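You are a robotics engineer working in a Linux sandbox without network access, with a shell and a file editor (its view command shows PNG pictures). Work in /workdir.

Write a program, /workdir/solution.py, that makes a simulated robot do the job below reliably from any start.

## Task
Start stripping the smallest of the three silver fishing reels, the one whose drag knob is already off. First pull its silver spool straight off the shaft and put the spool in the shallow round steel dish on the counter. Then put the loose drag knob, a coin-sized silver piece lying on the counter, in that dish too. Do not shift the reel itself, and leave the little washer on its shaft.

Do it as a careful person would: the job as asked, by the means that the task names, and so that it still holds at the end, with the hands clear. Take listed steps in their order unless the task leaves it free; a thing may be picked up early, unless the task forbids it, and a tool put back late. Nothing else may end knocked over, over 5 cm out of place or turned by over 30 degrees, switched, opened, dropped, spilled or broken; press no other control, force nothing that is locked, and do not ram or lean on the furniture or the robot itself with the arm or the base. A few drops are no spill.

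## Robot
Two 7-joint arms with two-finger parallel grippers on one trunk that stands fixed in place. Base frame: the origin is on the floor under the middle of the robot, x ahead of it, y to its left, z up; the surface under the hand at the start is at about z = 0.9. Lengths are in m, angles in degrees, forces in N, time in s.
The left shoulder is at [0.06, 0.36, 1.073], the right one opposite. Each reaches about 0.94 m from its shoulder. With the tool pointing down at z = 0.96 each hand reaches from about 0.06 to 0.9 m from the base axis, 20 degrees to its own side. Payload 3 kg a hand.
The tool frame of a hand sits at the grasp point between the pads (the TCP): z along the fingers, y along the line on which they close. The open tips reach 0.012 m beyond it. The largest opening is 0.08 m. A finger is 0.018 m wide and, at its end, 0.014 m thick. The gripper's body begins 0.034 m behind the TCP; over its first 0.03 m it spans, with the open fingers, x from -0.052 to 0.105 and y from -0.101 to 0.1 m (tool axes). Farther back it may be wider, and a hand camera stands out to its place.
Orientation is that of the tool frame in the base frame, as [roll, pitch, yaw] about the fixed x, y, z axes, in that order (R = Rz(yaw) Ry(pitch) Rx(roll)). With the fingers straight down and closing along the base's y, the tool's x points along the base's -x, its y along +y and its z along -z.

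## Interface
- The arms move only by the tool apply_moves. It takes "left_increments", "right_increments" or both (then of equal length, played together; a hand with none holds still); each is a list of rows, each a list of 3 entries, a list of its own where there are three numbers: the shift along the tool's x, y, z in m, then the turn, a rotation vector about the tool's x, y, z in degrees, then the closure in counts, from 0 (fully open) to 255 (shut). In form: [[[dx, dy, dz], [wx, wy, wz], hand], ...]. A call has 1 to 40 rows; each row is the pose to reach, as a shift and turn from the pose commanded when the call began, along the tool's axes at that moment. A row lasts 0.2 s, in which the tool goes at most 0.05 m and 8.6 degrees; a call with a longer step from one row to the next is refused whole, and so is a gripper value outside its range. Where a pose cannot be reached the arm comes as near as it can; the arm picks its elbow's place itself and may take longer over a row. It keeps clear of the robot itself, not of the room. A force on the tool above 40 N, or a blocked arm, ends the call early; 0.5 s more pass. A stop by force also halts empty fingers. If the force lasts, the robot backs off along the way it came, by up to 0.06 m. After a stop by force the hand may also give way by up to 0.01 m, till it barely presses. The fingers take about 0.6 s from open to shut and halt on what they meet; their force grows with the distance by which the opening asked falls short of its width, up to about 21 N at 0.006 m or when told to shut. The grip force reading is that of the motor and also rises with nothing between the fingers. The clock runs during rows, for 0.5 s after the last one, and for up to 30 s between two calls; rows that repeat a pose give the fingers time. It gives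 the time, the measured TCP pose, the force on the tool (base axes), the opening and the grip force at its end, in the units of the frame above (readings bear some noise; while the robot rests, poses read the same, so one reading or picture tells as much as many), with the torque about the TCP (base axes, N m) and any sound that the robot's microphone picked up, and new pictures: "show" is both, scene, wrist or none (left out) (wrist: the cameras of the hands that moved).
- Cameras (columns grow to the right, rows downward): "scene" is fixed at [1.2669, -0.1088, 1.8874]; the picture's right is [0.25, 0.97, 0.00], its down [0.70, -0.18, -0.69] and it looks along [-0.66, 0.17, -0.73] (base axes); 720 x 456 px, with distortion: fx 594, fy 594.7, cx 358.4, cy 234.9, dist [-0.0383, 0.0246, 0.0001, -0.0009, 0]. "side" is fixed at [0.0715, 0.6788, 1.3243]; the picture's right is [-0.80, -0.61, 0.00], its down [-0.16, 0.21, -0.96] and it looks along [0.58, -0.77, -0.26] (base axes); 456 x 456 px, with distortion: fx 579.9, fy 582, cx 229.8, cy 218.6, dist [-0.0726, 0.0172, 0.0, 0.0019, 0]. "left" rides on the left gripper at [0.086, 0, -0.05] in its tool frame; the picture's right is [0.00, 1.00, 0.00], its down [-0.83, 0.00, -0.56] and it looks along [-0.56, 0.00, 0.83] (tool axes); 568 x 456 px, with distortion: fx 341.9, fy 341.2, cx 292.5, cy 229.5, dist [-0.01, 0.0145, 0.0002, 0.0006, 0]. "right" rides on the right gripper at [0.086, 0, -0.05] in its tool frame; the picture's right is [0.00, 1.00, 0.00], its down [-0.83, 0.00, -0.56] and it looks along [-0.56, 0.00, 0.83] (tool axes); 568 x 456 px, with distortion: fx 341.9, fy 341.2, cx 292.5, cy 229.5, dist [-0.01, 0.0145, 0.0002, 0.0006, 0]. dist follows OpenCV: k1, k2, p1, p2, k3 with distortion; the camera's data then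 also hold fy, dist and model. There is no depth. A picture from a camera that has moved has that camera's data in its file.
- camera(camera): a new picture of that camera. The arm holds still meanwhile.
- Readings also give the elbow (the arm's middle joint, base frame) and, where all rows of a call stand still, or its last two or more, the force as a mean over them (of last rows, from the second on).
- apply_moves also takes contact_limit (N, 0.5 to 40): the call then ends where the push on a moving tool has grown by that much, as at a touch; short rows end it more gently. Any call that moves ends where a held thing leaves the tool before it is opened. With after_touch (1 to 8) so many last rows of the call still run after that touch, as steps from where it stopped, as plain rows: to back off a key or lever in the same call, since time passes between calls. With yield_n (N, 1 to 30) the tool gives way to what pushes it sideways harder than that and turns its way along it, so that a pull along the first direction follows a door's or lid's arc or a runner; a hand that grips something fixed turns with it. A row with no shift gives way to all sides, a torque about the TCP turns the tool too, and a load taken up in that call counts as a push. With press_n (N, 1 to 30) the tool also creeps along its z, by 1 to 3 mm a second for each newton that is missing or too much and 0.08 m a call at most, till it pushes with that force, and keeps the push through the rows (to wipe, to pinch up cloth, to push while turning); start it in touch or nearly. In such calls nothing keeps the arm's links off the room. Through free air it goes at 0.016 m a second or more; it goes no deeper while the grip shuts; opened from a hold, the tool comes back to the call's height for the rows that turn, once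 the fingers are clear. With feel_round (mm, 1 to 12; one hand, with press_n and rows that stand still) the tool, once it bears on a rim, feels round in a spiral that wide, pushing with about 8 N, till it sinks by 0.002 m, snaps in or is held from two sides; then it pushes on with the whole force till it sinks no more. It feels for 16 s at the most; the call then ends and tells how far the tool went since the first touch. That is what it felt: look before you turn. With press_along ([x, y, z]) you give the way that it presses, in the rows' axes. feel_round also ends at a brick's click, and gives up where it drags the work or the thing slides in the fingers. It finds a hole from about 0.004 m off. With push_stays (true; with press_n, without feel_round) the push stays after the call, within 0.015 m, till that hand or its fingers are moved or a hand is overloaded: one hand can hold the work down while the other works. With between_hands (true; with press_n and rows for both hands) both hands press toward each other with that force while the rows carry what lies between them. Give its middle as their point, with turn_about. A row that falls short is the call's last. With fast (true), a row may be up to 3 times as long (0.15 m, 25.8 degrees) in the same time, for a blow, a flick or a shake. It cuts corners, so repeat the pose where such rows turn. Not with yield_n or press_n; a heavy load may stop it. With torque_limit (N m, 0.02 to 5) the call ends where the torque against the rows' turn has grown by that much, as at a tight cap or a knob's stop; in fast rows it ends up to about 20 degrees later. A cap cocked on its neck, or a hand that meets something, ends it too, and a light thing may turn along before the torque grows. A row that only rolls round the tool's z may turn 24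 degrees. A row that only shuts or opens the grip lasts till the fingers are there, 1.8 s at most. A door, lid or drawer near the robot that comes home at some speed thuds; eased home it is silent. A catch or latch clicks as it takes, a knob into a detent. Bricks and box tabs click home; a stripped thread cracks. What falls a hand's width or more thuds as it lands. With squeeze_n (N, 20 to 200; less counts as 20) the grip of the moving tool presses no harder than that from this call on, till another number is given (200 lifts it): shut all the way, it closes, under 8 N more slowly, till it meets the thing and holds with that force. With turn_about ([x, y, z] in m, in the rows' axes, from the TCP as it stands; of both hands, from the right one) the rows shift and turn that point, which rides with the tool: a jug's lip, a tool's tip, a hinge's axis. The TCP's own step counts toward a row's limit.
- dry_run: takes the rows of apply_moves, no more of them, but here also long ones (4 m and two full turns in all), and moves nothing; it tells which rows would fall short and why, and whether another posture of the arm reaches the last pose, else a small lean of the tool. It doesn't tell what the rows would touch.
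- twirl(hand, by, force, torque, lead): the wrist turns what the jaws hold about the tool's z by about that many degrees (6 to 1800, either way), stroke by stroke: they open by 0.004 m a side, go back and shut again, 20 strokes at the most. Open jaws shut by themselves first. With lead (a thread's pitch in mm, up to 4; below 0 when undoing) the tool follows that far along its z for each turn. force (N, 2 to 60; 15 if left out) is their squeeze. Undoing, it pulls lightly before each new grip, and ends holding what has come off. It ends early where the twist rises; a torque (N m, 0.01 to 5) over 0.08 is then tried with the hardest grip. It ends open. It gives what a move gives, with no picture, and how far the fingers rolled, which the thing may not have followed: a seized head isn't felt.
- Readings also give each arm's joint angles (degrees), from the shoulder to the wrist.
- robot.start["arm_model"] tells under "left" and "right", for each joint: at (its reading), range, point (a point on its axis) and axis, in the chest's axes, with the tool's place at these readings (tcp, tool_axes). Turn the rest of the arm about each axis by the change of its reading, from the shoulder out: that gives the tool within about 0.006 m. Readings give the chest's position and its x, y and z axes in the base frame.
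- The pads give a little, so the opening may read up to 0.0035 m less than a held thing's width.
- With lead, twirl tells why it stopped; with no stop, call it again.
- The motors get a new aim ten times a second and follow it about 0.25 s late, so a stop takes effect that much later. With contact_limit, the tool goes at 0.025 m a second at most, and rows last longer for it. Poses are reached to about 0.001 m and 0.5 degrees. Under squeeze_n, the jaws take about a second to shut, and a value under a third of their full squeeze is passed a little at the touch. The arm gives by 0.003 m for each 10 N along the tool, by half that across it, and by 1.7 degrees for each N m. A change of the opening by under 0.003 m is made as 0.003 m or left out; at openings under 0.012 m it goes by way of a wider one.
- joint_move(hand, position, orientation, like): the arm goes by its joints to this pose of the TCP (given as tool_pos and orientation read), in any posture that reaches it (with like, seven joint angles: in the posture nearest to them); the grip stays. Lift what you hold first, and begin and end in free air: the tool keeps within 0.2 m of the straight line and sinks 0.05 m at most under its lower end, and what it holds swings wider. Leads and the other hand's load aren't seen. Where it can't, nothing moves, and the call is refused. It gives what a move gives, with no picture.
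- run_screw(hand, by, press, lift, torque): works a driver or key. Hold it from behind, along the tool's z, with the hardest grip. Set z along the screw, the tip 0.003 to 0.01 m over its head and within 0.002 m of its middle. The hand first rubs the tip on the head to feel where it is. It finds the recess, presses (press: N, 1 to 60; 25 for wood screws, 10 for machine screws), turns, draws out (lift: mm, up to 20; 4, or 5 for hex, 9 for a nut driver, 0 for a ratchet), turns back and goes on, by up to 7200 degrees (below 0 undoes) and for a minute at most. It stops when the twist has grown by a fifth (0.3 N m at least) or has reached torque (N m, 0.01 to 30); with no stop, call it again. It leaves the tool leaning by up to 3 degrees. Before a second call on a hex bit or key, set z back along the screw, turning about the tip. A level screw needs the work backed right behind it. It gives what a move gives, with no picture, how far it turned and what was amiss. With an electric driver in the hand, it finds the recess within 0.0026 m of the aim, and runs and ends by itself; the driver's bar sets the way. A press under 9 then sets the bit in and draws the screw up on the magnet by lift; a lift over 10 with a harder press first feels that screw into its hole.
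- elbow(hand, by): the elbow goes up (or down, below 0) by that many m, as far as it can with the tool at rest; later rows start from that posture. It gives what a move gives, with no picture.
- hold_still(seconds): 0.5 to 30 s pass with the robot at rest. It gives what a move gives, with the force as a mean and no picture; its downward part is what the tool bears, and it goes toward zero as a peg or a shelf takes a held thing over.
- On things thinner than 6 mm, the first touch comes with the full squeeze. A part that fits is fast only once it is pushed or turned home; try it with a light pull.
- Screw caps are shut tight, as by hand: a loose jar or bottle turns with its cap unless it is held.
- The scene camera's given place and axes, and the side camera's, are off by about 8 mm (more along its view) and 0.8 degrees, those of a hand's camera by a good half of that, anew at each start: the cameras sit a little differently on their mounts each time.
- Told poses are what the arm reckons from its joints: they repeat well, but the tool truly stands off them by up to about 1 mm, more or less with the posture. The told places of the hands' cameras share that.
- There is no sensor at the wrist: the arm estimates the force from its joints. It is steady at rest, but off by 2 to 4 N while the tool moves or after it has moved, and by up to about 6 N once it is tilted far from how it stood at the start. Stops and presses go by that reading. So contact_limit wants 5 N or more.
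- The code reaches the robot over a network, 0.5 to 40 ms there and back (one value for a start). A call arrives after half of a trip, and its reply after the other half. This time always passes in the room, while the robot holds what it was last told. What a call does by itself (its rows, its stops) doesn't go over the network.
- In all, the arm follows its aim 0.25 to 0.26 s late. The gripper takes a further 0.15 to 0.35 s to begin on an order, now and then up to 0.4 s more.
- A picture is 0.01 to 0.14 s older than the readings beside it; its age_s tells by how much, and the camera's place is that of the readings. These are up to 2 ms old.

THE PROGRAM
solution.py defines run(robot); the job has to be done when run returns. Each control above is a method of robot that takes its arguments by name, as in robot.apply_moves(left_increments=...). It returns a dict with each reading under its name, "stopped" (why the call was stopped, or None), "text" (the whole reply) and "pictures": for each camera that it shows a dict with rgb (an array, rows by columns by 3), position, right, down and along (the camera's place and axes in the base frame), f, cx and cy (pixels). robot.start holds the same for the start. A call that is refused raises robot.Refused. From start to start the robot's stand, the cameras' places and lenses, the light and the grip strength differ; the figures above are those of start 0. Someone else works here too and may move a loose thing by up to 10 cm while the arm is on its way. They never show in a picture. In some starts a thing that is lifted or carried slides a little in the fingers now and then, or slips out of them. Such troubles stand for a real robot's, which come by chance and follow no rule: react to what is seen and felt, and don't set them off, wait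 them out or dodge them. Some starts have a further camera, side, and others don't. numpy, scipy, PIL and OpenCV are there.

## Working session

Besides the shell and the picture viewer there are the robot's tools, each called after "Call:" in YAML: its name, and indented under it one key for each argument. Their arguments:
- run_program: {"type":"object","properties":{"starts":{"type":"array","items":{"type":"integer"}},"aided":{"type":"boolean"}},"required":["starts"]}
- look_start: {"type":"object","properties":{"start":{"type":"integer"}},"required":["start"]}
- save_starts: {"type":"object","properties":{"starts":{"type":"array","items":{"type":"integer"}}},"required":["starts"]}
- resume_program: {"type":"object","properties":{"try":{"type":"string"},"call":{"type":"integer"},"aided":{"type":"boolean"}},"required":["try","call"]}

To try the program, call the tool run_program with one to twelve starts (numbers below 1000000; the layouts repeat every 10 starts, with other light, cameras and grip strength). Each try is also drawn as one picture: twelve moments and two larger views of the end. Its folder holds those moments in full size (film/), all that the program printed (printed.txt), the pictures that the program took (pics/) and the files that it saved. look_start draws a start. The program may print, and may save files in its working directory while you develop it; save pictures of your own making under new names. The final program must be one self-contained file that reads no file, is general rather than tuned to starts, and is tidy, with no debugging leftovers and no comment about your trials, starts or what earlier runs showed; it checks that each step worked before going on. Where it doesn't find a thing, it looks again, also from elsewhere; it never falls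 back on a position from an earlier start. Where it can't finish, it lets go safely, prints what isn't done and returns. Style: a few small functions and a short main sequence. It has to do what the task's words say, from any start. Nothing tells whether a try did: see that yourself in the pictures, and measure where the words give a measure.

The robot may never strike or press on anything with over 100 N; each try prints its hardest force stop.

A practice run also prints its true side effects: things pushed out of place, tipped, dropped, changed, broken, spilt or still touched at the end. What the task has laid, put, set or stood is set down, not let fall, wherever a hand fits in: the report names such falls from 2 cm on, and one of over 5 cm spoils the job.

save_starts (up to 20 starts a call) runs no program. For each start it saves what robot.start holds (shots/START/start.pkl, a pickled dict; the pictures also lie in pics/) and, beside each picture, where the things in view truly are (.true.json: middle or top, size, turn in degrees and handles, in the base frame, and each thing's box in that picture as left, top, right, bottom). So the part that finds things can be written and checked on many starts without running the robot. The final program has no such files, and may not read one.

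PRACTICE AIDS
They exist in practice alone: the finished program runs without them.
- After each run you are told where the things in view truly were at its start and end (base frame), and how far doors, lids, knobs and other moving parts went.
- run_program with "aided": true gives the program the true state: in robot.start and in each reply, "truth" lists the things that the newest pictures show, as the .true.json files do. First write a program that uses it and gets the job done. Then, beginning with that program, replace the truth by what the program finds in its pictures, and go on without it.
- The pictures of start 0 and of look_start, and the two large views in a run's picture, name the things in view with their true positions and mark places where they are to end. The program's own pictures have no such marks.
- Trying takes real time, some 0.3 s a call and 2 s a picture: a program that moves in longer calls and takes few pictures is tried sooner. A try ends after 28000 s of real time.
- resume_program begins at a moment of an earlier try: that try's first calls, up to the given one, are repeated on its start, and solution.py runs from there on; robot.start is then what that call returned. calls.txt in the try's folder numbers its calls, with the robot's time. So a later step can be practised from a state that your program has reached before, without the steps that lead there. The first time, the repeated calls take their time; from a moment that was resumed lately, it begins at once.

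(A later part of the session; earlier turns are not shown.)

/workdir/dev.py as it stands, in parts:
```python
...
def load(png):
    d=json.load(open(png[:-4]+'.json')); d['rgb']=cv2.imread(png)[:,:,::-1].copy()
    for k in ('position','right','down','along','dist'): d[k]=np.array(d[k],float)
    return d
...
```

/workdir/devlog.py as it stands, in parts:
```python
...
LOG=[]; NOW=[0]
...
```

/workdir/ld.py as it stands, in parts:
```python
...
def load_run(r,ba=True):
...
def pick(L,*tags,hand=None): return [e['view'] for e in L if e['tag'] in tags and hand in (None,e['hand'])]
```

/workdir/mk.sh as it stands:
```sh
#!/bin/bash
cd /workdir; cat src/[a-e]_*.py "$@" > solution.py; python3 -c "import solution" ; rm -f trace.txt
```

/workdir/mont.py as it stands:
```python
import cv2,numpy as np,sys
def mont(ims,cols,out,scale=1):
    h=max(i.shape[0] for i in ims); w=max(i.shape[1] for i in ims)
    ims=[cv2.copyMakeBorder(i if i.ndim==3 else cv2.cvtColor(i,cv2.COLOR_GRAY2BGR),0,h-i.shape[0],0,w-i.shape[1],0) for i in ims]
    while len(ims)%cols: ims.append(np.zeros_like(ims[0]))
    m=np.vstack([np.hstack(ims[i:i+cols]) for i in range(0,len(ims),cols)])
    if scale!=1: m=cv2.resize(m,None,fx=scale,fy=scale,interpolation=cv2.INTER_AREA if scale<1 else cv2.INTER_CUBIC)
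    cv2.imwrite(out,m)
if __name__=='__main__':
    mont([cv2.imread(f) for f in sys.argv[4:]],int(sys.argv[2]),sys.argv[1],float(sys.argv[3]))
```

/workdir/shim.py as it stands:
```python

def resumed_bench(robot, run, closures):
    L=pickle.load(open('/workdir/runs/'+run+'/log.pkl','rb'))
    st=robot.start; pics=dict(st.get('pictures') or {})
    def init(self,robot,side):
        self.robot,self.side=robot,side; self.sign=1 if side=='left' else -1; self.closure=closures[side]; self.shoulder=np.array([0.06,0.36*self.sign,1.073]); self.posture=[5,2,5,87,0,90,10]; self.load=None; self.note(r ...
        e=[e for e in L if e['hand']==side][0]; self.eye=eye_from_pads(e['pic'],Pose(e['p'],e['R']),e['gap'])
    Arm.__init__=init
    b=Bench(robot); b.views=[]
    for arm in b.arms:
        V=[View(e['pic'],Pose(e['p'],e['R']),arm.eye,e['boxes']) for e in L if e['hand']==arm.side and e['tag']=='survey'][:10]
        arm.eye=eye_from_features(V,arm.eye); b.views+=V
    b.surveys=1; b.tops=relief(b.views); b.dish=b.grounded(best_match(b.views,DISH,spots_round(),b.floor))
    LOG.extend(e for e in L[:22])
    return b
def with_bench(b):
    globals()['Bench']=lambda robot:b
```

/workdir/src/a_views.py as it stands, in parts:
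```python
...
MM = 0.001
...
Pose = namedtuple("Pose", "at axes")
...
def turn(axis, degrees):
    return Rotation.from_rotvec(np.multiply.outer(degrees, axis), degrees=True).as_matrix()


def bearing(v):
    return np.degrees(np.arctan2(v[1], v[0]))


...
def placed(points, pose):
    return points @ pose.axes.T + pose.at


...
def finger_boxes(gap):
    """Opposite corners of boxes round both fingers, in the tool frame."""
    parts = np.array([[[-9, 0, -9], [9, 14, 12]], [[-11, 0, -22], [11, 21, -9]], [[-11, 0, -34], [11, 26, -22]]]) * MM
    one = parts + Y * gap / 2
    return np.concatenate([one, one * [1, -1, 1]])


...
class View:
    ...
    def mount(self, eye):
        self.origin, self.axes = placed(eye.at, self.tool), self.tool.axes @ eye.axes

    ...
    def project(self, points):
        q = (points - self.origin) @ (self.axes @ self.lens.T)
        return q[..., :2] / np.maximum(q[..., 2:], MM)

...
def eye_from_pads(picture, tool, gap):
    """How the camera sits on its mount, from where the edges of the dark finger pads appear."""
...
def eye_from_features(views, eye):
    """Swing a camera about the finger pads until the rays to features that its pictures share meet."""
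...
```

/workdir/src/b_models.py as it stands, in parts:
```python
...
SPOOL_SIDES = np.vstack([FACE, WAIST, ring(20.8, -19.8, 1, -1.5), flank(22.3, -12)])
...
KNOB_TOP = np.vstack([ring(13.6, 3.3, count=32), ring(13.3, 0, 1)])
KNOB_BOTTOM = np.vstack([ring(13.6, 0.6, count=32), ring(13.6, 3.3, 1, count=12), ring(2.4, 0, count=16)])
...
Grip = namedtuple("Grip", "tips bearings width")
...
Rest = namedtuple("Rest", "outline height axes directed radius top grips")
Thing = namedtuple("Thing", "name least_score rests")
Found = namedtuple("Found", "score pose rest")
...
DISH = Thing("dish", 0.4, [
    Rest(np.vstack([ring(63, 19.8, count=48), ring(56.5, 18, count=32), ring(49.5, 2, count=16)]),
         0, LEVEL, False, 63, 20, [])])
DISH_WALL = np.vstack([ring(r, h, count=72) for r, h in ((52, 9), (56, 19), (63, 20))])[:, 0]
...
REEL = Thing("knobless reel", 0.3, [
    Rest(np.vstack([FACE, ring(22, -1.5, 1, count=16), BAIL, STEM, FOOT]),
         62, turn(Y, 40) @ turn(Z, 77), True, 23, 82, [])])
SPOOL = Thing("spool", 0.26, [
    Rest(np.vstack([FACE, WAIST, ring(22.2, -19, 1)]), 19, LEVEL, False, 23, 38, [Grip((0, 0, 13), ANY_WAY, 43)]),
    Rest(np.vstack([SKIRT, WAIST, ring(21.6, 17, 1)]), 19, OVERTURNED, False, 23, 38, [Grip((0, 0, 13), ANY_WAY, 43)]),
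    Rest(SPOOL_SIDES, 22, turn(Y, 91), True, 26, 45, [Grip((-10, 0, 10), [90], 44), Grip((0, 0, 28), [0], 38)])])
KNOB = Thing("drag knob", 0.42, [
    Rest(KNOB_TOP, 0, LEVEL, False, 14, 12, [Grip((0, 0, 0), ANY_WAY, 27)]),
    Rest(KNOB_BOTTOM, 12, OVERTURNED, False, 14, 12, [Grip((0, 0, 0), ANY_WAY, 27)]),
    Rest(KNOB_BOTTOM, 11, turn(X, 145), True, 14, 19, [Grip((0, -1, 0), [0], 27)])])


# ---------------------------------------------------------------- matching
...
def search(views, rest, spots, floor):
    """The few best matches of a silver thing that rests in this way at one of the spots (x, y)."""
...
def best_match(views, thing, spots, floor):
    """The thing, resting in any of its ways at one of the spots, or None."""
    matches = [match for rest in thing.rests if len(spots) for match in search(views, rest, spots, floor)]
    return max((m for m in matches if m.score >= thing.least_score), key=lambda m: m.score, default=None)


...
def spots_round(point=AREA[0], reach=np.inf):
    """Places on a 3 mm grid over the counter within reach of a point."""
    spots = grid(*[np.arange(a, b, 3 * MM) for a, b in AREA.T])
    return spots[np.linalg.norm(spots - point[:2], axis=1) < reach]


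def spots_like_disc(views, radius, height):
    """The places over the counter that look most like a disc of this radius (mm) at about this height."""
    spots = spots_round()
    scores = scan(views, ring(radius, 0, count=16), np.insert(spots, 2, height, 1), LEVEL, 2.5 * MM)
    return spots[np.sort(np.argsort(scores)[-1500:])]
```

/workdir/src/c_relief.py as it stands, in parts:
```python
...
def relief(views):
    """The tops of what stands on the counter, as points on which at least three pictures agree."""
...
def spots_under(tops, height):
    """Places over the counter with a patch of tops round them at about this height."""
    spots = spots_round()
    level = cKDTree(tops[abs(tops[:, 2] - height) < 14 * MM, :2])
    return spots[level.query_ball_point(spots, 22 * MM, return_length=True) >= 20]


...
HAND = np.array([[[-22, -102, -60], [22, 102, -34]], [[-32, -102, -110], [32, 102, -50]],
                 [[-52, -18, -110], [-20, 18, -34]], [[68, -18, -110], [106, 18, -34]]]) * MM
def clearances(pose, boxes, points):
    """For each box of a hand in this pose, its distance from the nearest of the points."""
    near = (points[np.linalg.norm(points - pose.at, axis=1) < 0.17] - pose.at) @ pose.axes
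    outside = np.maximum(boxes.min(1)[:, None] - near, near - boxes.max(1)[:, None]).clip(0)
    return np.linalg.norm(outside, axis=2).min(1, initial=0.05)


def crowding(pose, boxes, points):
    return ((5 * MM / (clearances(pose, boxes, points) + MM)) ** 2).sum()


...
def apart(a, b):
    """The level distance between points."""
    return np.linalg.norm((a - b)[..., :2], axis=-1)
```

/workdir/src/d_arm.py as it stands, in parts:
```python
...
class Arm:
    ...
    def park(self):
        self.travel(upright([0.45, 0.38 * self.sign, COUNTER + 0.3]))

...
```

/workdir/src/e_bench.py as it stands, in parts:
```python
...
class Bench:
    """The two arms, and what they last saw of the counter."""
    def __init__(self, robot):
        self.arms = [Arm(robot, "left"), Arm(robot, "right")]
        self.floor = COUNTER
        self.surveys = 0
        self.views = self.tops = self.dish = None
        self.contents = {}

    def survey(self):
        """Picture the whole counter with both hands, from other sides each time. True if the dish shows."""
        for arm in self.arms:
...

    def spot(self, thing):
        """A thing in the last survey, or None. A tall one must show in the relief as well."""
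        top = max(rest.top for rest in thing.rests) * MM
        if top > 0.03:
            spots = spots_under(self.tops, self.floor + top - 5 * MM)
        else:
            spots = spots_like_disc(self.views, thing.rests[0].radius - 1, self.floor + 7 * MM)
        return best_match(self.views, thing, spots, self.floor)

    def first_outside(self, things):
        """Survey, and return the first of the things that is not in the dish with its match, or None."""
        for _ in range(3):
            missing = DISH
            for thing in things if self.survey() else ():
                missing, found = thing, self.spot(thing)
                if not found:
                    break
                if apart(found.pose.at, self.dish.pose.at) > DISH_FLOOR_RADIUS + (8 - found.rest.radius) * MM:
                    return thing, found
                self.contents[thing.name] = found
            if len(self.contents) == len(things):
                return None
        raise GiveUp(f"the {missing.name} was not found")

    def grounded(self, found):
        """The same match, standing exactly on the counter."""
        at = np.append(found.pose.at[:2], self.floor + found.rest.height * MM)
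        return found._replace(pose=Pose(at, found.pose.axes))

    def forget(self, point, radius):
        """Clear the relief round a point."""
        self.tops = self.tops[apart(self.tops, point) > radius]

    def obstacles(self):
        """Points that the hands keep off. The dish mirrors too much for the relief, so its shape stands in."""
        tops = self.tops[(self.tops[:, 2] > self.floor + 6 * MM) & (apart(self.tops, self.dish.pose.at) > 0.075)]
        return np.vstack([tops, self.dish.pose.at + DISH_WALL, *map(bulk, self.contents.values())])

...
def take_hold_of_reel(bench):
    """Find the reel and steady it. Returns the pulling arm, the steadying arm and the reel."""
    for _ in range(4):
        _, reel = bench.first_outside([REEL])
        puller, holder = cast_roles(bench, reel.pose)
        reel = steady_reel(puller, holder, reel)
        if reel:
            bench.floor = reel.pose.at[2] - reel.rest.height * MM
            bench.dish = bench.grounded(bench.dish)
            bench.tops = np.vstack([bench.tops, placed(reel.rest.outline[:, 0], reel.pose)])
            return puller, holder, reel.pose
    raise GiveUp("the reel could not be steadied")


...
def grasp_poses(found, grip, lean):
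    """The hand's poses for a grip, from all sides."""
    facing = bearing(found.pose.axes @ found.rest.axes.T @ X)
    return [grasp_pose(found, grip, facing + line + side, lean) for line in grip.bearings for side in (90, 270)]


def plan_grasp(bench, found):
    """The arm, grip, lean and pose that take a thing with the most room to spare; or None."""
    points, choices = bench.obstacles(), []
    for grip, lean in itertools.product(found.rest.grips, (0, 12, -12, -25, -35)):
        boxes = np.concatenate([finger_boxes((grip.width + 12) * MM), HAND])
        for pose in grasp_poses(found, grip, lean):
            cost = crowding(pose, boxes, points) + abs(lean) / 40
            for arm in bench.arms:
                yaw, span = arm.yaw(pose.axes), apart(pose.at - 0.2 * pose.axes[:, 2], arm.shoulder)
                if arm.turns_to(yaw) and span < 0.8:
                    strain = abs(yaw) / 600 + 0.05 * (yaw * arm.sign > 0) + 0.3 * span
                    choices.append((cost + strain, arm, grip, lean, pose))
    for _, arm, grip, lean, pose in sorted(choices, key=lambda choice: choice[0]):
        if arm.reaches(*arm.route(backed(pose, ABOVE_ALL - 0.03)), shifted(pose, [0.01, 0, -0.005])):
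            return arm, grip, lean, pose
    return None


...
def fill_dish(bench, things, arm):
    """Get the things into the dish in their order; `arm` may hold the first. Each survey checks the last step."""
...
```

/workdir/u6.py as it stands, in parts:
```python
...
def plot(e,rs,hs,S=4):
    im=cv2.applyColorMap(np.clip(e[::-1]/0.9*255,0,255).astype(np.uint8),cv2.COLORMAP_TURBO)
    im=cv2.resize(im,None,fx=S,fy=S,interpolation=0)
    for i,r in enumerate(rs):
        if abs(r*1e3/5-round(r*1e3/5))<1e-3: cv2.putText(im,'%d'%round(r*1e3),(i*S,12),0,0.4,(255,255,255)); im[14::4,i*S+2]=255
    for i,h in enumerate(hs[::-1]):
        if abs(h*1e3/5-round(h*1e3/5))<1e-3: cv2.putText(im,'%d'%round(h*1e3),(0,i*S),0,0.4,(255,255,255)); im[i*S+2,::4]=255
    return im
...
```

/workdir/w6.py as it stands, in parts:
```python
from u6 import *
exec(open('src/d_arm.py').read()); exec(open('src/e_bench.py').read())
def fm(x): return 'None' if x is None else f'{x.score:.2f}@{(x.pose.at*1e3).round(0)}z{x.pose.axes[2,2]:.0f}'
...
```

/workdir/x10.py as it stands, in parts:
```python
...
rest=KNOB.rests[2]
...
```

View /workdir/v/a.png

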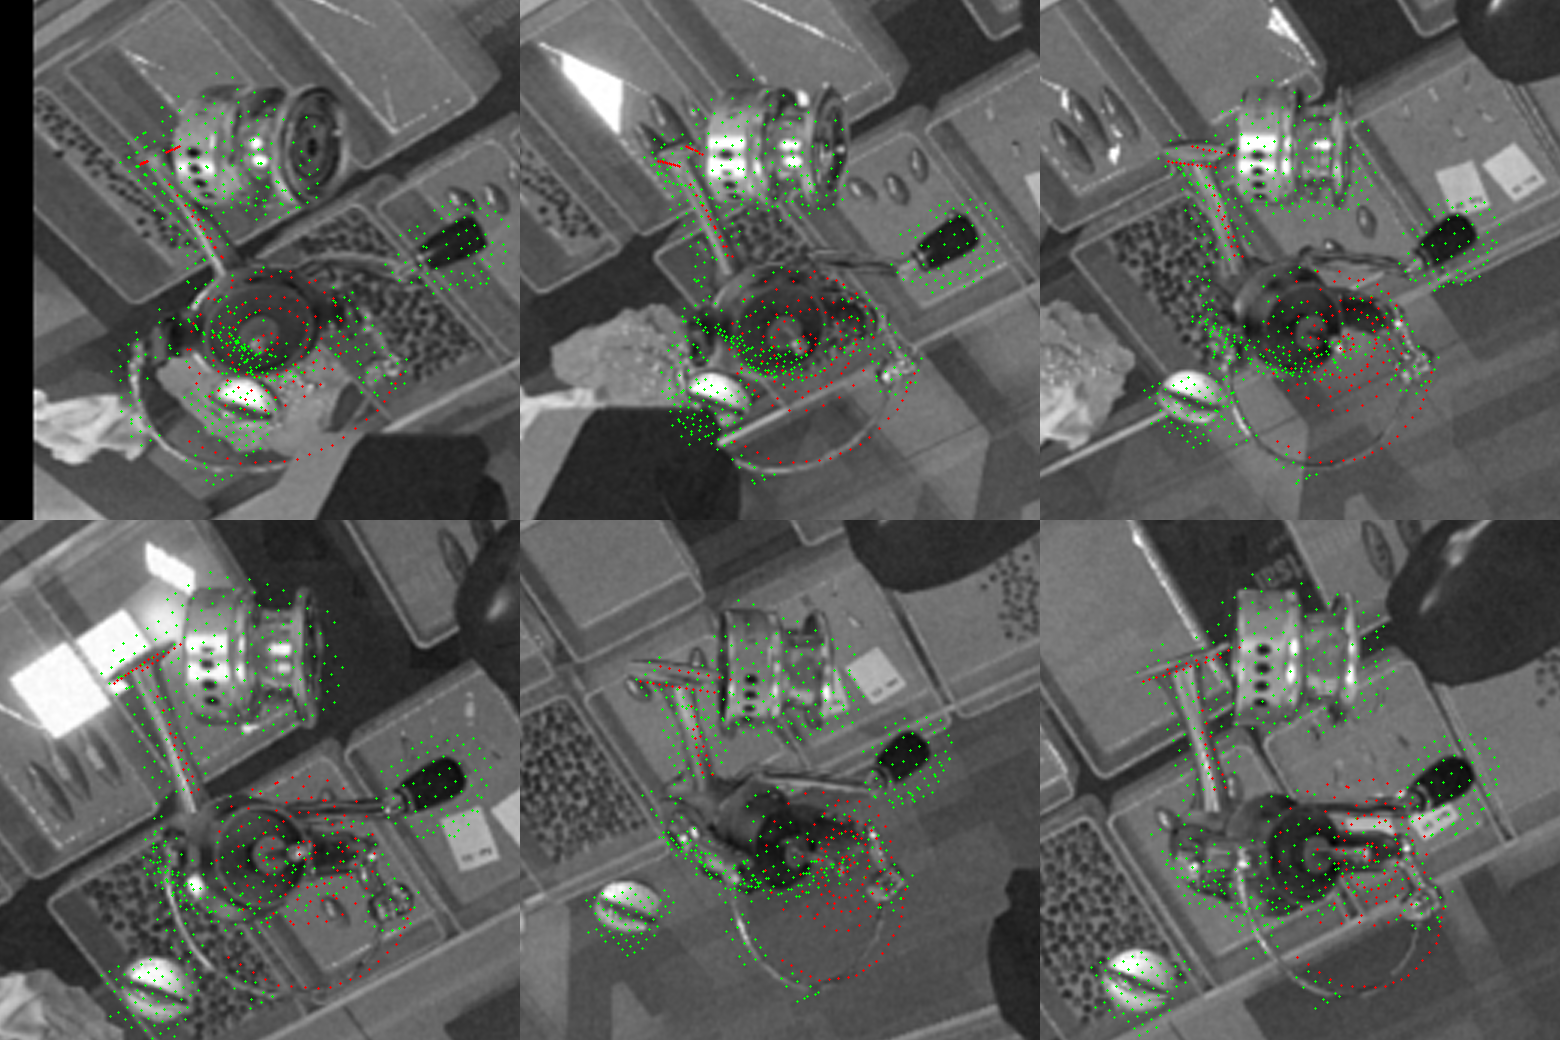

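```bash
cd /workdir; python3 - <<'E'
import re
p='src/e_bench.py'; s=open(p).read()
s=s.replace("""        self.contents = {}

    def survey""","""        self.contents = {}
        self.reel = np.empty((0, 3))

    def survey""")
s=s.replace('''        """Points that the hands keep off. The dish mirrors too much for the relief, so its shape stands in."""''','''        """Points that the hands keep off. The relief misses the dish and thin parts of the reel; shapes stand in."""''')
s=s.replace("return np.vstack([tops, self.dish.pose.at + DISH_WALL, *map","return np.vstack([tops, self.reel, self.dish.pose.at + DISH_WALL, *map")
s=s.replace("            bench.tops = np.vstack([bench.tops, placed(reel.rest.outline[:, 0], reel.pose)])\n","            bench.reel = placed(reel.rest.outline[:, 0], reel.pose)\n")
open(p,'w').write(s)
E
cat > x13.py <<'E'
from ld import *
exec(open('src/d_arm.py').read()); exec(open('src/e_bench.py').read())
L=load_run('runs/036_start33')
S=[e for e in L if e['tag']=='survey']
V1=[e['view'] for e in S[20:40]]
reel,_=pickle.load(open('v/reel33.pkl','rb'))
b=Bench.__new__(Bench); b.floor=0.9; b.views=V1; b.tops=relief(V1); b.contents={}; b.reel=placed(REEL.rests[0].outline[:,0],reel)
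b.dish=best_match(V1,DISH,spots_round(),0.9); f=b.grounded(b.spot(SPOOL)); b.forget(f.pose.at,(f.rest.radius+9)*MM)
pts=b.obstacles()
for grip,lean in itertools.product(f.rest.grips,(0,12,-12,-25,-35)):
    boxes=np.concatenate([finger_boxes((grip.width+12)*MM),HAND])
    for p in grasp_poses(f,grip,lean):
        print(grip.width,lean,round(bearing(-p.axes[:,0])),round(crowding(p,boxes,pts),1),(clearances(p,boxes,pts)*1e3).round(0),(clearances(p,boxes,b.reel)*1e3).min().round(1))
E
python3 x13.py; python3 - <<'E'
import sys; sys.path.insert(0,'/workdir')
from ld import *
L=load_run('runs/036_start28'); S=[e for e in L if e['tag']=='survey'][-60:]
ims=[]
for e in S:
    v=e['view']; c=v.project(np.array([0.49,-0.11,0.915]))
    if not(70<c[0]<500 and 70<c[1]<330): continue
    M=np.array([[2.5,0,200-2.5*c[0]],[0,2.5,200-2.5*c[1]]]); ims.append(cv2.cvtColor(cv2.warpAffine(v.grey,M,(400,400),flags=cv2.INTER_CUBIC),cv2.COLOR_GRAY2BGR))
print(len(ims)); mont(ims[:12],4,'v/a.png',1)
E
```

```text
44 0 -122 125.4 [ 0.  0.  0. 23. 20. 20.  0.  0. 10. 29.] 0.0
44 0 58 125.6 [23. 20. 20.  0.  0.  0.  0.  0.  7. 43.] 0.0
44 12 -122 125.3 [ 0.  0.  0. 21. 20. 20.  0.  0. 14. 30.] 0.0
44 12 58 125.6 [23. 20. 20.  0.  0.  0.  0.  0.  7. 36.] 0.0
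44 -12 -122 125.4 [ 0.  0.  0. 23. 20. 20.  0.  0.  9. 27.] 0.0
44 -12 58 125.6 [21. 20. 20.  0.  0.  0.  0.  0.  7. 46.] 0.0
44 -25 -122 125.6 [ 0.  0.  0. 23. 20. 20.  0.  0.  7. 25.] 0.0
44 -25 58 125.4 [21. 20. 23.  0.  0.  0.  0.  0. 10. 42.] 0.0
44 -35 -122 125.4 [ 0.  0.  0. 22. 20. 20.  0.  0. 10. 24.] 0.0
44 -35 58 109.3 [23. 22. 26.  1.  0.  0.  0.  0. 16. 35.] 0.0
38 0 148 53.7 [ 0.  2. 15. 22. 15. 15.  5. 10. 31.  0.] 0.0
38 0 -32 53.7 [22. 15. 15.  0.  2. 15.  5. 10.  0. 50.] 0.0
38 12 148 66.2 [ 0.  4. 17. 24. 15. 13.  0.  2. 34.  0.] 0.0
38 12 -32 55.2 [20. 16. 16.  0.  1. 14. 11. 19.  0. 50.] 0.0
38 -12 148 55.2 [ 0.  1. 14. 20. 16. 16. 11. 19. 30.  0.] 0.0
38 -12 -32 66.1 [24. 15. 13.  0.  4. 17.  0.  2.  0. 50.] 0.0
38 -25 148 29.8 [ 0.  1. 14. 24. 22. 25. 23. 32. 32. 14.] 0.0
38 -25 -32 101.5 [22. 10.  5.  0.  7. 20.  0.  0.  0. 50.] 0.0
38 -35 148 27.9 [ 0.  2. 15. 26. 26. 31. 27. 42. 34. 25.] 0.0
38 -35 -32 125.6 [22.  9.  0.  0.  9. 17.  0.  0.  0. 50.] 0.0
27
```

View /workdir/v/a.png

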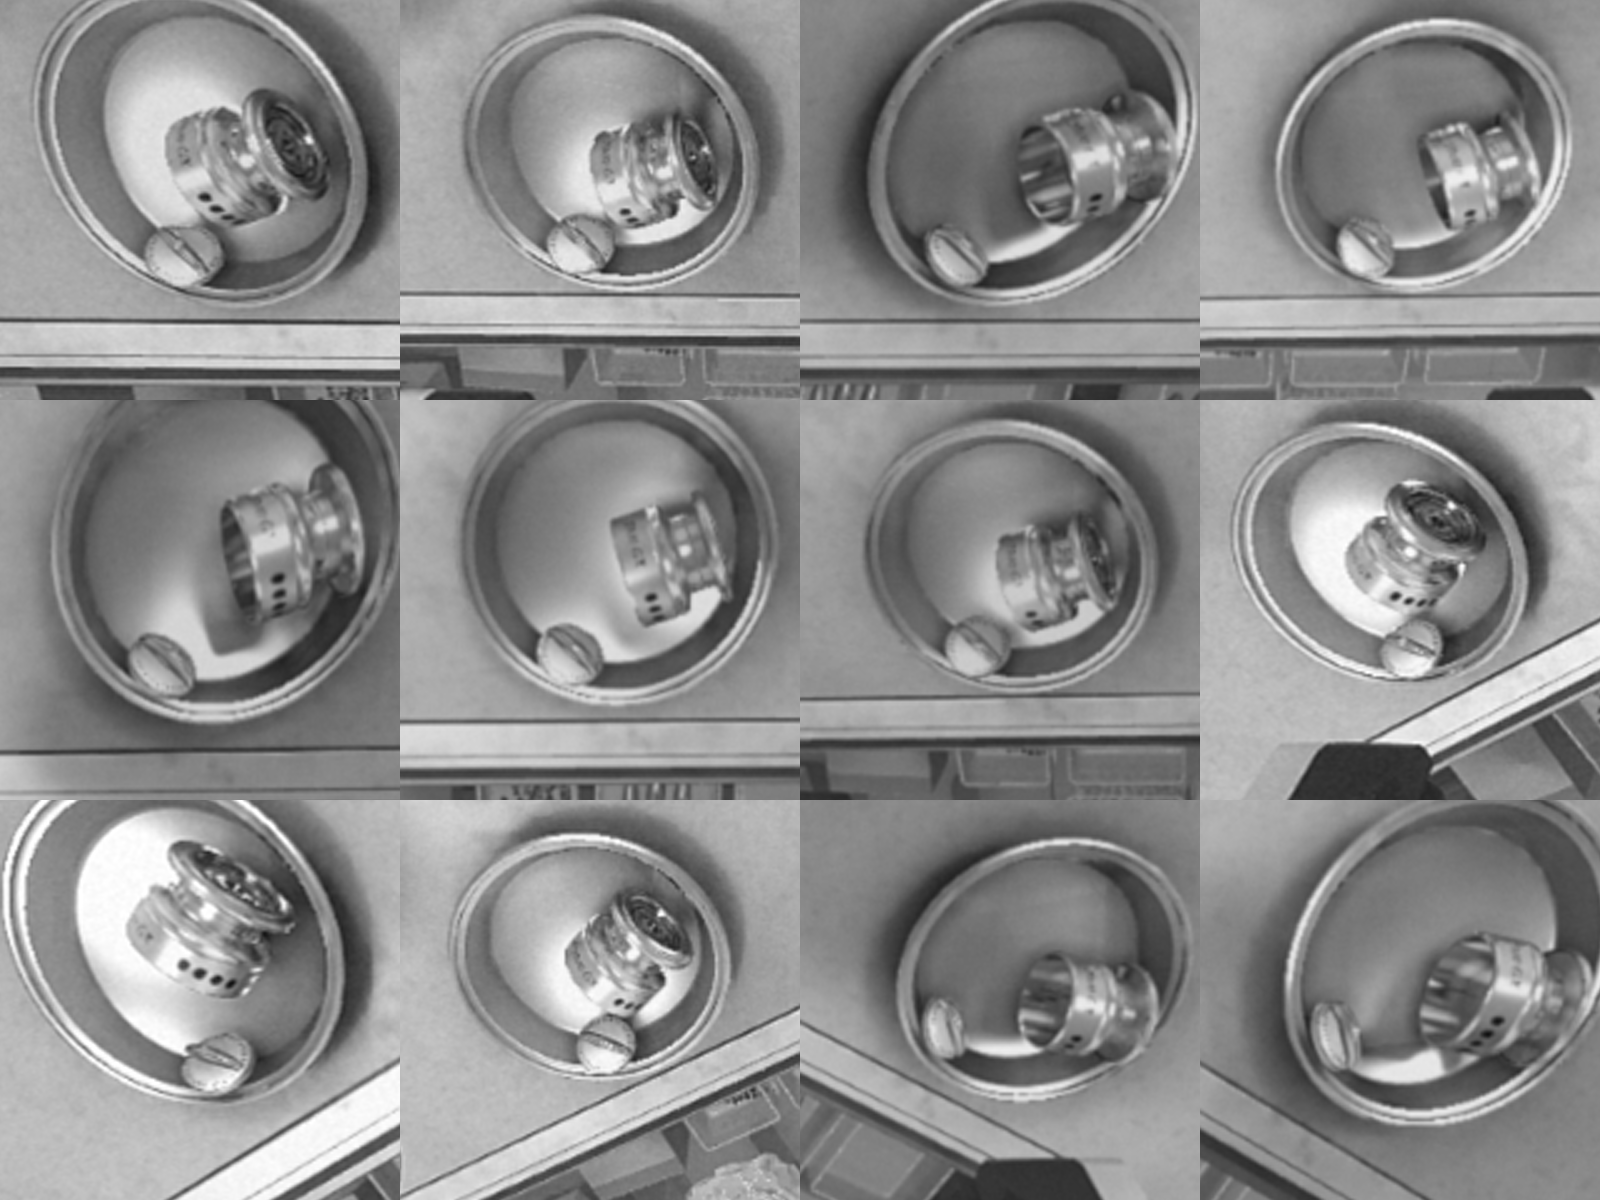

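```bash
cd /workdir; cat > x14.py <<'E'
from ld import *
exec(open('src/d_arm.py').read()); exec(open('src/e_bench.py').read())
L=load_run('runs/036_start33')
S=[e for e in L if e['tag']=='survey']
V1=[e['view'] for e in S[20:40]]
reel,_=pickle.load(open('v/reel33.pkl','rb'))
b=Bench.__new__(Bench); b.floor=0.9; b.views=V1; b.tops=relief(V1); b.contents={}; b.reel=placed(REEL.rests[0].outline[:,0],reel)
b.dish=best_match(V1,DISH,spots_round(),0.9); f=b.grounded(b.spot(SPOOL)); b.forget(f.pose.at,(f.rest.radius+9)*MM)
pickle.dump((b.tops,b.reel,b.dish.pose.at,f.pose),open('v/b33.pkl','wb'))
import matplotlib; matplotlib.use('Agg'); import matplotlib.pyplot as plt
p=b.obstacles(); plt.figure(figsize=(11,11)); plt.scatter(p[:,0],p[:,1],c=p[:,2],s=14,cmap='jet',vmax=1.0); plt.colorbar(); plt.axis('equal'); plt.xlim(.35,.85); plt.ylim(-.2,.3)
w=np.array([placed(np.array(q)*MM,reel) for q in([0,0,0],[0,0,68],[75,0,68])]+[b.dish.pose.at]); plt.plot(w[:,0],w[:,1],'k-'); plt.savefig('v/a.png',dpi=80)
E
python3 x14.py; cat x10.py
```

```text
from u6 import *
L=load_run('runs/035_start26',ba=False)
for h in ('left','right'):
    V=pick(L,'survey',hand=h)[:10]; e0=[e for e in L if e['hand']==h][0]
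    eye=eye_from_features(V,eye_from_pads(e0['pic'],Pose(e0['p'],e0['R']),e0['gap']))
    for e in L:
        if e['hand']==h: e['view'].mount(eye)
S=pick(L,'survey'); print(len(S)); A,B=S[40:60],S[60:80]; C=pick(L,'pick_up')[3:]
rest=KNOB.rests[2]
def P(x,y,z,az,t=142): return Pose(np.array([x,y,z])*MM,turn(Z,az+90)@turn(X,t))
sets=[(A,P(504.3,108.5,911,-50)),(B,P(435.9,-77,911.9,-121)),(C,P(504,109.1,910.9,-51))]
out=[]
for V,p in sets:
    f=refine(V,rest,p); print(f.score,f.pose.at*1e3); out.append((V,f.pose))
rs=np.arange(1,18,0.125)*1e-3; hs=np.arange(-4,12,0.125)*1e-3; ims=[]
for V,p in out:
    for mode in ('under','side'):
        e=evid([(v,p) for v in V],rs,hs,mode); print(mode,peaks(e,rs,hs,5))
for V,p in out:
    for v in V:
        c=v.project(p.at); d=np.linalg.norm(v.origin-p.at); h=int(0.024*340/d)
        if h<c[0]<568-h and h<c[1]<456-h and v.clear[int(c[1]),int(c[0])] and len(ims)<40: ims.append(cv2.resize(cv2.getRectSubPix(v.grey,(2*h,2*h),tuple(map(float,c))),(120,120),interpolation=cv2.INTER_CUBIC))
mont(ims,10,'v/a.png')
for V in (A,B):
    sp=spots_like_disc(V,13,0.907)
    for i,r in enumerate(KNOB.rests): print(i,[f'{m.score:.2f}@{(m.pose.at*1e3).round()}' for m in search(V,r,sp,0.9)])Traceback (most recent call last):
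  File "/workdir/x14.py", line 10, in <module>
    import matplotlib; matplotlib.use('Agg'); import matplotlib.pyplot as plt
    ^^^^^^^^^^^^^^^^^
ModuleNotFoundError: No module named 'matplotlib'
```

View /workdir/v/a.png

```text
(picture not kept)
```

```bash
cd /workdir; cat > x15.py <<'E'
from ld import *
exec(open('src/d_arm.py').read()); exec(open('src/e_bench.py').read())
reel,_=pickle.load(open('v/reel33.pkl','rb'))
tops,rp,dish,fp=pickle.load(open('v/b33.pkl','rb'))
tops=tops[(tops[:,2]>0.906)&(apart(tops,dish)>0.075)&(apart(tops,np.array([.707,-.015,0]))>0.025)]
pts=np.vstack([tops,rp,dish+DISH_WALL]); pts=pts[apart(pts,np.array([.6,.05,0]))<0.33]
lying=SPOOL.rests[2]
def best(found,grips,leans):
    o=[]
    for grip,lean in itertools.product(grips,leans):
        boxes=np.concatenate([finger_boxes((grip.width+12)*MM),HAND])
        for p in grasp_poses(found,grip,lean): o.append(clearances(p,boxes,pts).min())
    return max(o)
rng=np.random.default_rng(0)
path=np.array([placed(np.array(q)*MM,reel) for q in([0,0,40],[0,0,68],[75,0,68])]+[dish+[0.05,0.07,0]])
cases=[]
while len(cases)<250:
    t=rng.uniform(0,3); c=np.array([np.interp(t,range(4),path[:,k]) for k in range(2)])+rng.normal(0,0.03,2)
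    pose=Pose(np.append(c,0.922),turn(Z,rng.uniform(0,360))@lying.axes)
    q=(pts-pose.at)@pose.axes
    if ((np.hypot(q[:,0],q[:,1])<0.021)&(abs(q[:,2])<0.018)).any() or (apart(pts,pose.at)<0.015).any(): continue
    cases.append(Found(1,pose,lying))
base=lying.grips; L0=(0,12,-12,-25,-35)
sets={'base':(base,L0),
 'side':(base+[Grip((0,s,24),[0],38) for s in(-14,14)],L0),
 'high':(base+[Grip((0,0,35),[0],38)],L0),
 'lip':(base+[Grip((10,0,14),[90],44)],L0),
 'lean':(base,L0+(-45,-55)),
 'all':(base+[Grip((0,s,26),[0],38) for s in(-14,14)]+[Grip((0,0,35),[0],38)],L0+(-45,))}
R={}
for n,(g,l) in sets.items():
    R[n]=np.array([best(f,g,l) for f in cases]); print(n,[(R[n]<t).mean().round(3) for t in(0.0005,0.002,0.004)], round(best(Found(1,fp,lying),g,l)*1e3,1))
im=np.full((900,900,3),255,np.uint8); px=lambda p:(int((0.3-p[1])*1800),int((0.85-p[0])*1800))
for p in pts: cv2.circle(im,px(p),3,cv2.applyColorMap(np.uint8([[min(255,(p[2]-.9)*2550)]]),cv2.COLORMAP_JET)[0,0].tolist(),-1)
for a,c in zip(path,path[1:]): cv2.line(im,px(a),px(c),(0,0,0),1)
for f,r in zip(cases,R['base']): cv2.line(im,px(f.pose.at-0.005*f.pose.axes[:,2]),px(f.pose.at+0.005*f.pose.axes[:,2]),(255,0,255) if r<0.002 else (120,120,120),2)
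cv2.imwrite('v/a.png',im)
E
time python3 x15.py
```

```text
base [np.float64(0.032), np.float64(0.036), np.float64(0.064)] 0.0
side [np.float64(0.0), np.float64(0.0), np.float64(0.012)] 0.0
high [np.float64(0.032), np.float64(0.036), np.float64(0.056)] 0.0
lip [np.float64(0.024), np.float64(0.032), np.float64(0.052)] 0.0
lean [np.float64(0.012), np.float64(0.016), np.float64(0.032)] 0.0
all [np.float64(0.0), np.float64(0.0), np.float64(0.0)] 2.2
real	0m18.387s
user	0m18.493s
sys	0m0.044s
```

View /workdir/v/a.png

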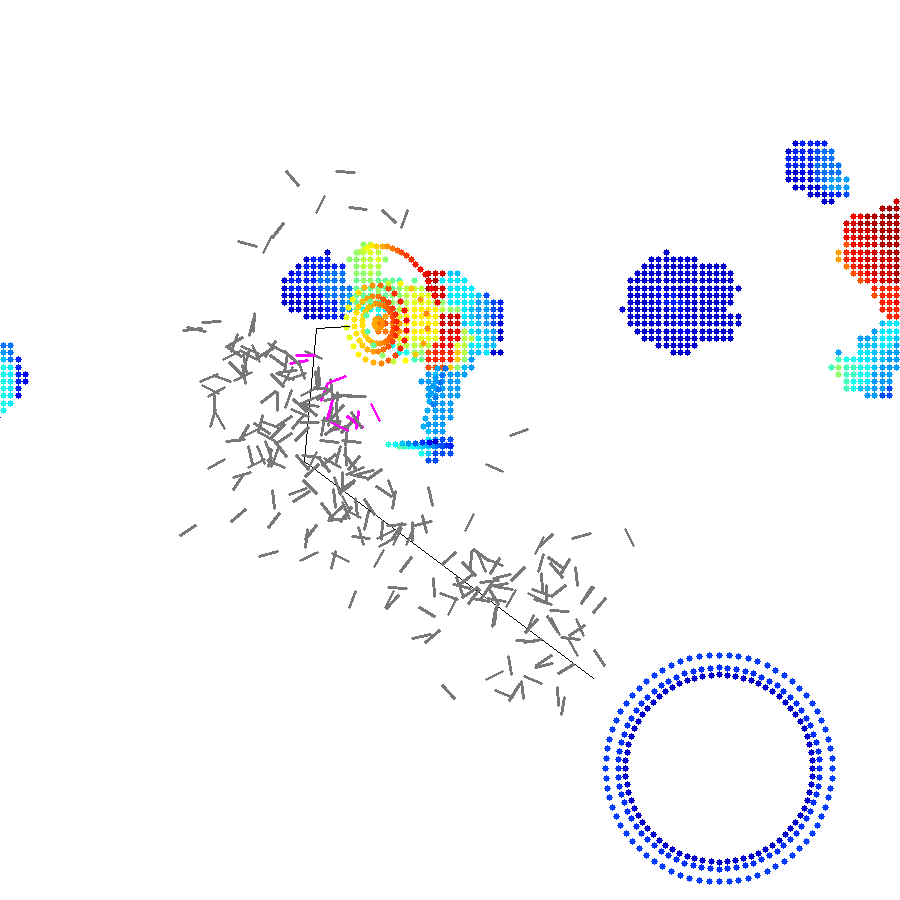

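```bash
cd /workdir; python3 - <<'E'
s=open('x15.py').read()
i=s.index("sets={"); j=s.index("R={}")
s=s[:i]+"sets={(a,h):(base+[Grip((0,s,h),[0],38) for s in(-a,a)],L0) for a in(10,14,17) for h in (26,30,32)}\n"+s[j:s.index("im=np.full")]
open('x16.py','w').write(s)
E
python3 x16.py; cat > x17.py <<'E'
from ld import *
L=load_run('runs/036_start28',ba=False)
for h in ('left','right'):
    V=pick(L,'survey',hand=h)[:10]; e0=[e for e in L if e['hand']==h][0]
    eye=eye_from_features(V,eye_from_pads(e0['pic'],Pose(e0['p'],e0['R']),e0['gap']))
    for e in L:
        if e['hand']==h: e['view'].mount(eye)
S=pick(L,'survey'); print(len(S))
for k in (3,4,5):
    V=S[20*k:20*k+20]; sp=spots_like_disc(V,13,0.907); print('near',np.linalg.norm(sp-[0.511,-0.122],axis=1).min())
    for tilt,h in((48,13),(45,12),(40,12),(35,10)):
        r=Rest(KNOB_TOP,h,turn(X,tilt),True,14,24,[])
        print(k,tilt,[f'{m.score:.2f}@{(m.pose.at*1e3).round()}' for m in search(V,r,sp,0.9)][:3], f'{max(m.score for m in search(V,r,spots_round(np.array([0.511,-0.122]),0.012),0.9)):.2f}')
    for v in V: v.fields={}
E
python3 x17.py
```

```text
(10, 26) [np.float64(0.004), np.float64(0.012), np.float64(0.02)] 0.0
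(10, 30) [np.float64(0.008), np.float64(0.012), np.float64(0.024)] 0.0
(10, 32) [np.float64(0.008), np.float64(0.008), np.float64(0.024)] 0.0
(14, 26) [np.float64(0.0), np.float64(0.0), np.float64(0.012)] 0.8
(14, 30) [np.float64(0.0), np.float64(0.0), np.float64(0.012)] 0.0
(14, 32) [np.float64(0.0), np.float64(0.004), np.float64(0.016)] 0.8
(17, 26) [np.float64(0.0), np.float64(0.0), np.float64(0.008)] 2.2
(17, 30) [np.float64(0.0), np.float64(0.0), np.float64(0.004)] 2.3
(17, 32) [np.float64(0.0), np.float64(0.0), np.float64(0.008)] 1.6
120
near 0.001000000000000223
3 48 ['0.54@[ 515. -124.  911.]'] 0.54
3 45 ['0.55@[ 515. -124.  911.]', '0.30@[273. 128. 912.]'] 0.55
3 40 ['0.54@[ 514. -123.  911.]'] 0.54
3 35 ['0.52@[ 515. -124.  910.]'] 0.52
near 0.001000000000000223
4 48 ['0.55@[ 515. -124.  911.]', '0.54@[ 516. -123.  911.]'] 0.55
4 45 ['0.55@[ 515. -124.  911.]'] 0.55
4 40 ['0.54@[ 515. -124.  911.]', '0.36@[ 252. -209.  914.]'] 0.54
4 35 ['0.53@[ 514. -124.  911.]', '0.37@[ 251. -208.  911.]'] 0.53
near 0.001000000000000223
5 48 ['0.55@[ 515. -124.  912.]', '0.42@[ 772. -392.  914.]', '0.36@[ 769. -395.  912.]'] 0.55
5 45 ['0.56@[ 515. -124.  912.]', '0.42@[ 772. -392.  914.]', '0.37@[ 770. -395.  911.]'] 0.56
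5 40 ['0.55@[ 515. -124.  912.]', '0.43@[ 772. -393.  913.]', '0.42@[ 770. -395.  913.]'] 0.55
5 35 ['0.53@[ 515. -124.  911.]', '0.42@[ 771. -394.  913.]'] 0.53
```

```bash
cd /workdir; python3 - <<'E'
p='src/b_models.py'; s=open(p).read()
s=s.replace("""    Rest(SPOOL_SIDES, 22, turn(Y, 91), True, 26, 45, [Grip((-10, 0, 10), [90], 44), Grip((0, 0, 28), [0], 38)])])
""","""    Rest(SPOOL_SIDES, 22, turn(Y, 91), True, 26, 45,
         [Grip((-10, 0, 10), [90], 44), *[Grip((0, aside, 27), [0], 38) for aside in (0, -17, 17)]])])
""")
s=s.replace("""    Rest(KNOB_BOTTOM, 11, turn(X, 145), True, 14, 19, [Grip((0, -1, 0), [0], 27)])])
""","""    Rest(KNOB_BOTTOM, 11, turn(X, 145), True, 14, 19, [Grip((0, -1, 0), [0], 27)])])
KNOB_ON_DISH_WALL = Thing(KNOB.name, 0.46, [Rest(KNOB_TOP, 12, turn(X, 45), True, 4, 24, [])])
""")
open(p,'w').write(s)
p='src/e_bench.py'; s=open(p).read()
i=s.index("    def spot(self"); j=s.index("    def first_outside")
s=s[:i]+'''    def spot(self, thing):
        """A thing in the last survey, or None. All but the flat knob must show in the relief as well."""
        if thing is not KNOB:
            top = self.floor + (max(rest.top for rest in thing.rests) - 5) * MM
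            return best_match(self.views, thing, spots_under(self.tops, top), self.floor)
        spots = spots_like_disc(self.views, 13, self.floor + 7 * MM)
        by_wall = spots[abs(apart(spots, self.dish.pose.at[:2]) - 46 * MM) < 5 * MM]
        return (best_match(self.views, KNOB, spots, self.floor)
                or best_match(self.views, KNOB_ON_DISH_WALL, by_wall, self.floor))

'''+s[j:]
s=s.replace("cost = crowding(pose, boxes, points) + abs(lean) / 40\n","cost = crowding(pose, boxes, points) + abs(lean) / 40 + abs(grip.tips[1]) / 20\n")
open(p,'w').write(s)
E
cat > x18.py <<'E'
from ld import *
exec(open('src/d_arm.py').read()); exec(open('src/e_bench.py').read())
for r in sys.argv[1:]:
    L=load_run('runs/'+r,ba=False)
    for h in ('left','right'):
        V=pick(L,'survey',hand=h)[:10]; e0=[e for e in L if e['hand']==h][0]
        eye=eye_from_features(V,eye_from_pads(e0['pic'],Pose(e0['p'],e0['R']),e0['gap']))
        for e in L:
            if e['hand']==h: e['view'].mount(eye)
    S=[e for e in L if e['tag']=='survey']; o=[]
    for k in range(len(S)//20):
        V=[e['view'] for e in S[20*k:20*k+20]]; d=[t['centre'] for e in S[20*k:20*k+20] for t in e['all'] if t['name']=='parts dish'][-1]
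        sp=spots_like_disc(V,13,0.907); sp=sp[abs(apart(sp,np.array(d[:2]))-0.046)<0.005]
        m=search(V,KNOB_ON_DISH_WALL.rests[0],sp,0.9) if len(sp) else []
        o.append(f'{max([x.score for x in m],default=0):.2f}')
        for v in V: v.fields={}
    print(r,o,flush=True)
E
python3 x18.py 036_start28 036_start29 036_start30 036_start31 036_start32 036_start33 036_start34
```

```text
036_start28 ['0.00', '0.00', '0.00', '0.55', '0.55', '0.56']
036_start29 ['0.00', '0.00', '0.00', '0.00', '0.00']
036_start30 ['0.00', '0.00', '0.24', '0.27', '0.26', '0.24']
036_start31 ['0.00', '0.00', '0.00', '0.00', '0.00']
036_start32 ['0.00', '0.19', '0.19', '0.22']
036_start33 ['0.00', '0.00', '0.22', '0.19', '0.24', '0.20', '0.19']
036_start34 ['0.00', '0.00', '0.00', '0.00', '0.00']
```

```bash
cd /workdir; awk '$2>112 && $2<126' runs/036_start33/calls.txt; cat > exp11.py <<'E'

def run(robot):
    b=resumed_bench(robot,'036_start33',dict(left=0,right=0))
    reel,_=pickle.load(open('/workdir/v/reel33.pkl','rb')) if 0 else (Pose(*pickle.load(open('/workdir/v/reel33t.pkl','rb'))),0)
    b.reel=placed(REEL.rests[0].outline[:,0],reel)
    try: fill_dish(b,[SPOOL,KNOB],b.arms[0])
    except GiveUp as e: print(e)
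    finally: pickle.dump(LOG,open('log.pkl','wb'))
    for arm in b.arms: arm.park()
E
python3 - <<'E'
from ld import *
r,_=pickle.load(open('v/reel33.pkl','rb')); pickle.dump(tuple(r),open('v/reel33t.pkl','wb'))
E
./mk.sh devlog.py shim.py exp11.py
```

```text
89 113.9 s joint_move
90 114.8 s apply_moves
91 117.7 s apply_moves
92 120.2 s hold_still
93 120.3 s camera
94 120.3 s camera
95 121.0 s apply_moves
96 122.4 s apply_moves
97 124.5 s joint_move
98 125.4 s apply_moves
```

Call:
resume_program:
  try: "036_start33"
  call: 95
  aided: true

```text
start 33: the program ran to its end; ended at 528 s after 287 calls; force stops 0; side effects: none; picture: runs/038_start33/film.png
truly, at the start (base frame, m): small silver reel middle [0.644, 0.064, 0.938], turned -103.0 degrees; small silver reel spool middle [0.672, 0.08, 0.962], turned -103.0 degrees; parts dish middle [0.423, -0.1, 0.911], turned -90.0 degrees; small silver reel drag knob middle [0.707, -0.015, 0.906], turned -90.0 degrees; medium silver reel drag knob middle [0.723, -0.181, 0.99], turned -129.0 degrees; medium silver reel spool middle [0.716, -0.196, 0.97], turned -129.0 degrees; medium silver reel bail middle [0.738, -0.208, 0.979], turned to -0.0 degrees (shut 0.0, open 118.0); large silver reel drag knob middle [0.727, -0.316, 1.005], turned -115.0 degrees; large silver reel bail middle [0.698, -0.34, 0.996], turned to -0.0 degrees (shut 0.0, open 118.0); medium silver reel rotor middle [0.711, -0.209, 0.953], turned to -0.0 degrees (shut 0.0, open 360.0); large silver reel spool middle [0.725, -0.335, 0.982], turned -115.0 degrees; medium silver reel middle [0.68, -0.199, 0.943], turned -129.0 degrees; crumpled tissue middle [0.615, -0.273, 0.912], its own corners [[0.636, -0.202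, 0.911], [0.681, -0.221, 0.914], [0.589, -0.338, 0.9], [0.569, -0.344, 0.91]], 20% lying open; bronze reel bail middle [0.651, 0.348, 1.0], turned to -0.0 degrees (shut 0.0, open 118.0); bronze reel drag knob middle [0.628, 0.377, 1.002], turned -93.0 degrees; bronze reel spool middle [0.632, 0.359, 0.98], turned -93.0 degrees
truly, at the end (base frame, m): small silver reel middle [0.643, 0.06, 0.938], turned -104.0 degrees; small silver reel spool middle [0.405, -0.09, 0.926], turned -30.0 degrees; parts dish middle [0.423, -0.099, 0.911], turned -90.0 degrees; small silver reel drag knob middle [0.444, -0.112, 0.91], turned -93.0 degrees; bronze reel drag knob middle [0.628, 0.377, 1.002], turned -93.0 degrees; bronze reel spool middle [0.632, 0.359, 0.98], turned -93.0 degrees; bronze reel bail middle [0.651, 0.348, 1.0], turned to -0.0 degrees (shut 0.0, open 118.0); bronze reel rotor middle [0.636, 0.344, 0.96], turned to -0.0 degrees (shut 0.0, open 360.0); large silver reel bail middle [0.698, -0.34, 0.996], turned to -0.0 degrees (shut 0.0, open 118.0); bronze reel middle [0.598, 0.332, 0.949], turned -93.0 degrees; large silver reel drag knob middle [0.727, -0.316, 1.005], turned -115.0 degrees; crumpled tissue middle [0.615, -0.273, 0.912], its own corners [[0.636, -0.202, 0.911], [0.681, -0.221, 0.914], [0.589, -0.338, 0.9], [0.569, -0.344, 0.91]], 20% lying open; large silver reel spool middle [0.725, -0.335, 0.982], turned -115.0 degrees; large silver reel rotor middle [0.723, -0.352, 0.962], turned to 0.0 degrees (shut 0.0, open 360.0); banner middle [0.499, 0.67, 0.983], its own corners [[0.405, 0.846, 0.982], [0.346, 0.554, 0.979], [0.584, 0.5, 0.981], [0.643, 0.793, 0.984]], 100% lying open; large silver reel middle [0.687, -0.35, 0.951], turned -115.0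 degrees
truly, parts that move: medium silver reel bail turns from 0 (shut) to 118 (open) degrees: -0 at the start, -0 to -0 on the way, -0 at the end; large silver reel bail turns from 0 (shut) to 118 (open) degrees: -0 at the start, -0 to -0 on the way, -0 at the end; medium silver reel rotor turns from 0 (shut) to 360 (open) degrees: -0 at the start, -0 to -0 on the way, -0 at the end; bronze reel bail turns from 0 (shut) to 118 (open) degrees: -0 at the start, -0 to -0 on the way, -0 at the end; bronze reel rotor turns from 0 (shut) to 360 (open) degrees: -0 at the start, -0 to -0 on the way, -0 at the end; bronze reel anti-reverse switch turns from -22 (shut) to 22 (open) degrees: -22 at the start, -22 to -22 on the way, -22 at the end; bronze reel crank turns from 0 (shut) to 360 (open) degrees: -0 at the start, -0 to -0 on the way, -0 at the end; bronze reel grip turns from 0 (shut) to 360 (open) degrees: 0 at the start, 0 to 0 on the way, 0 at the end
```

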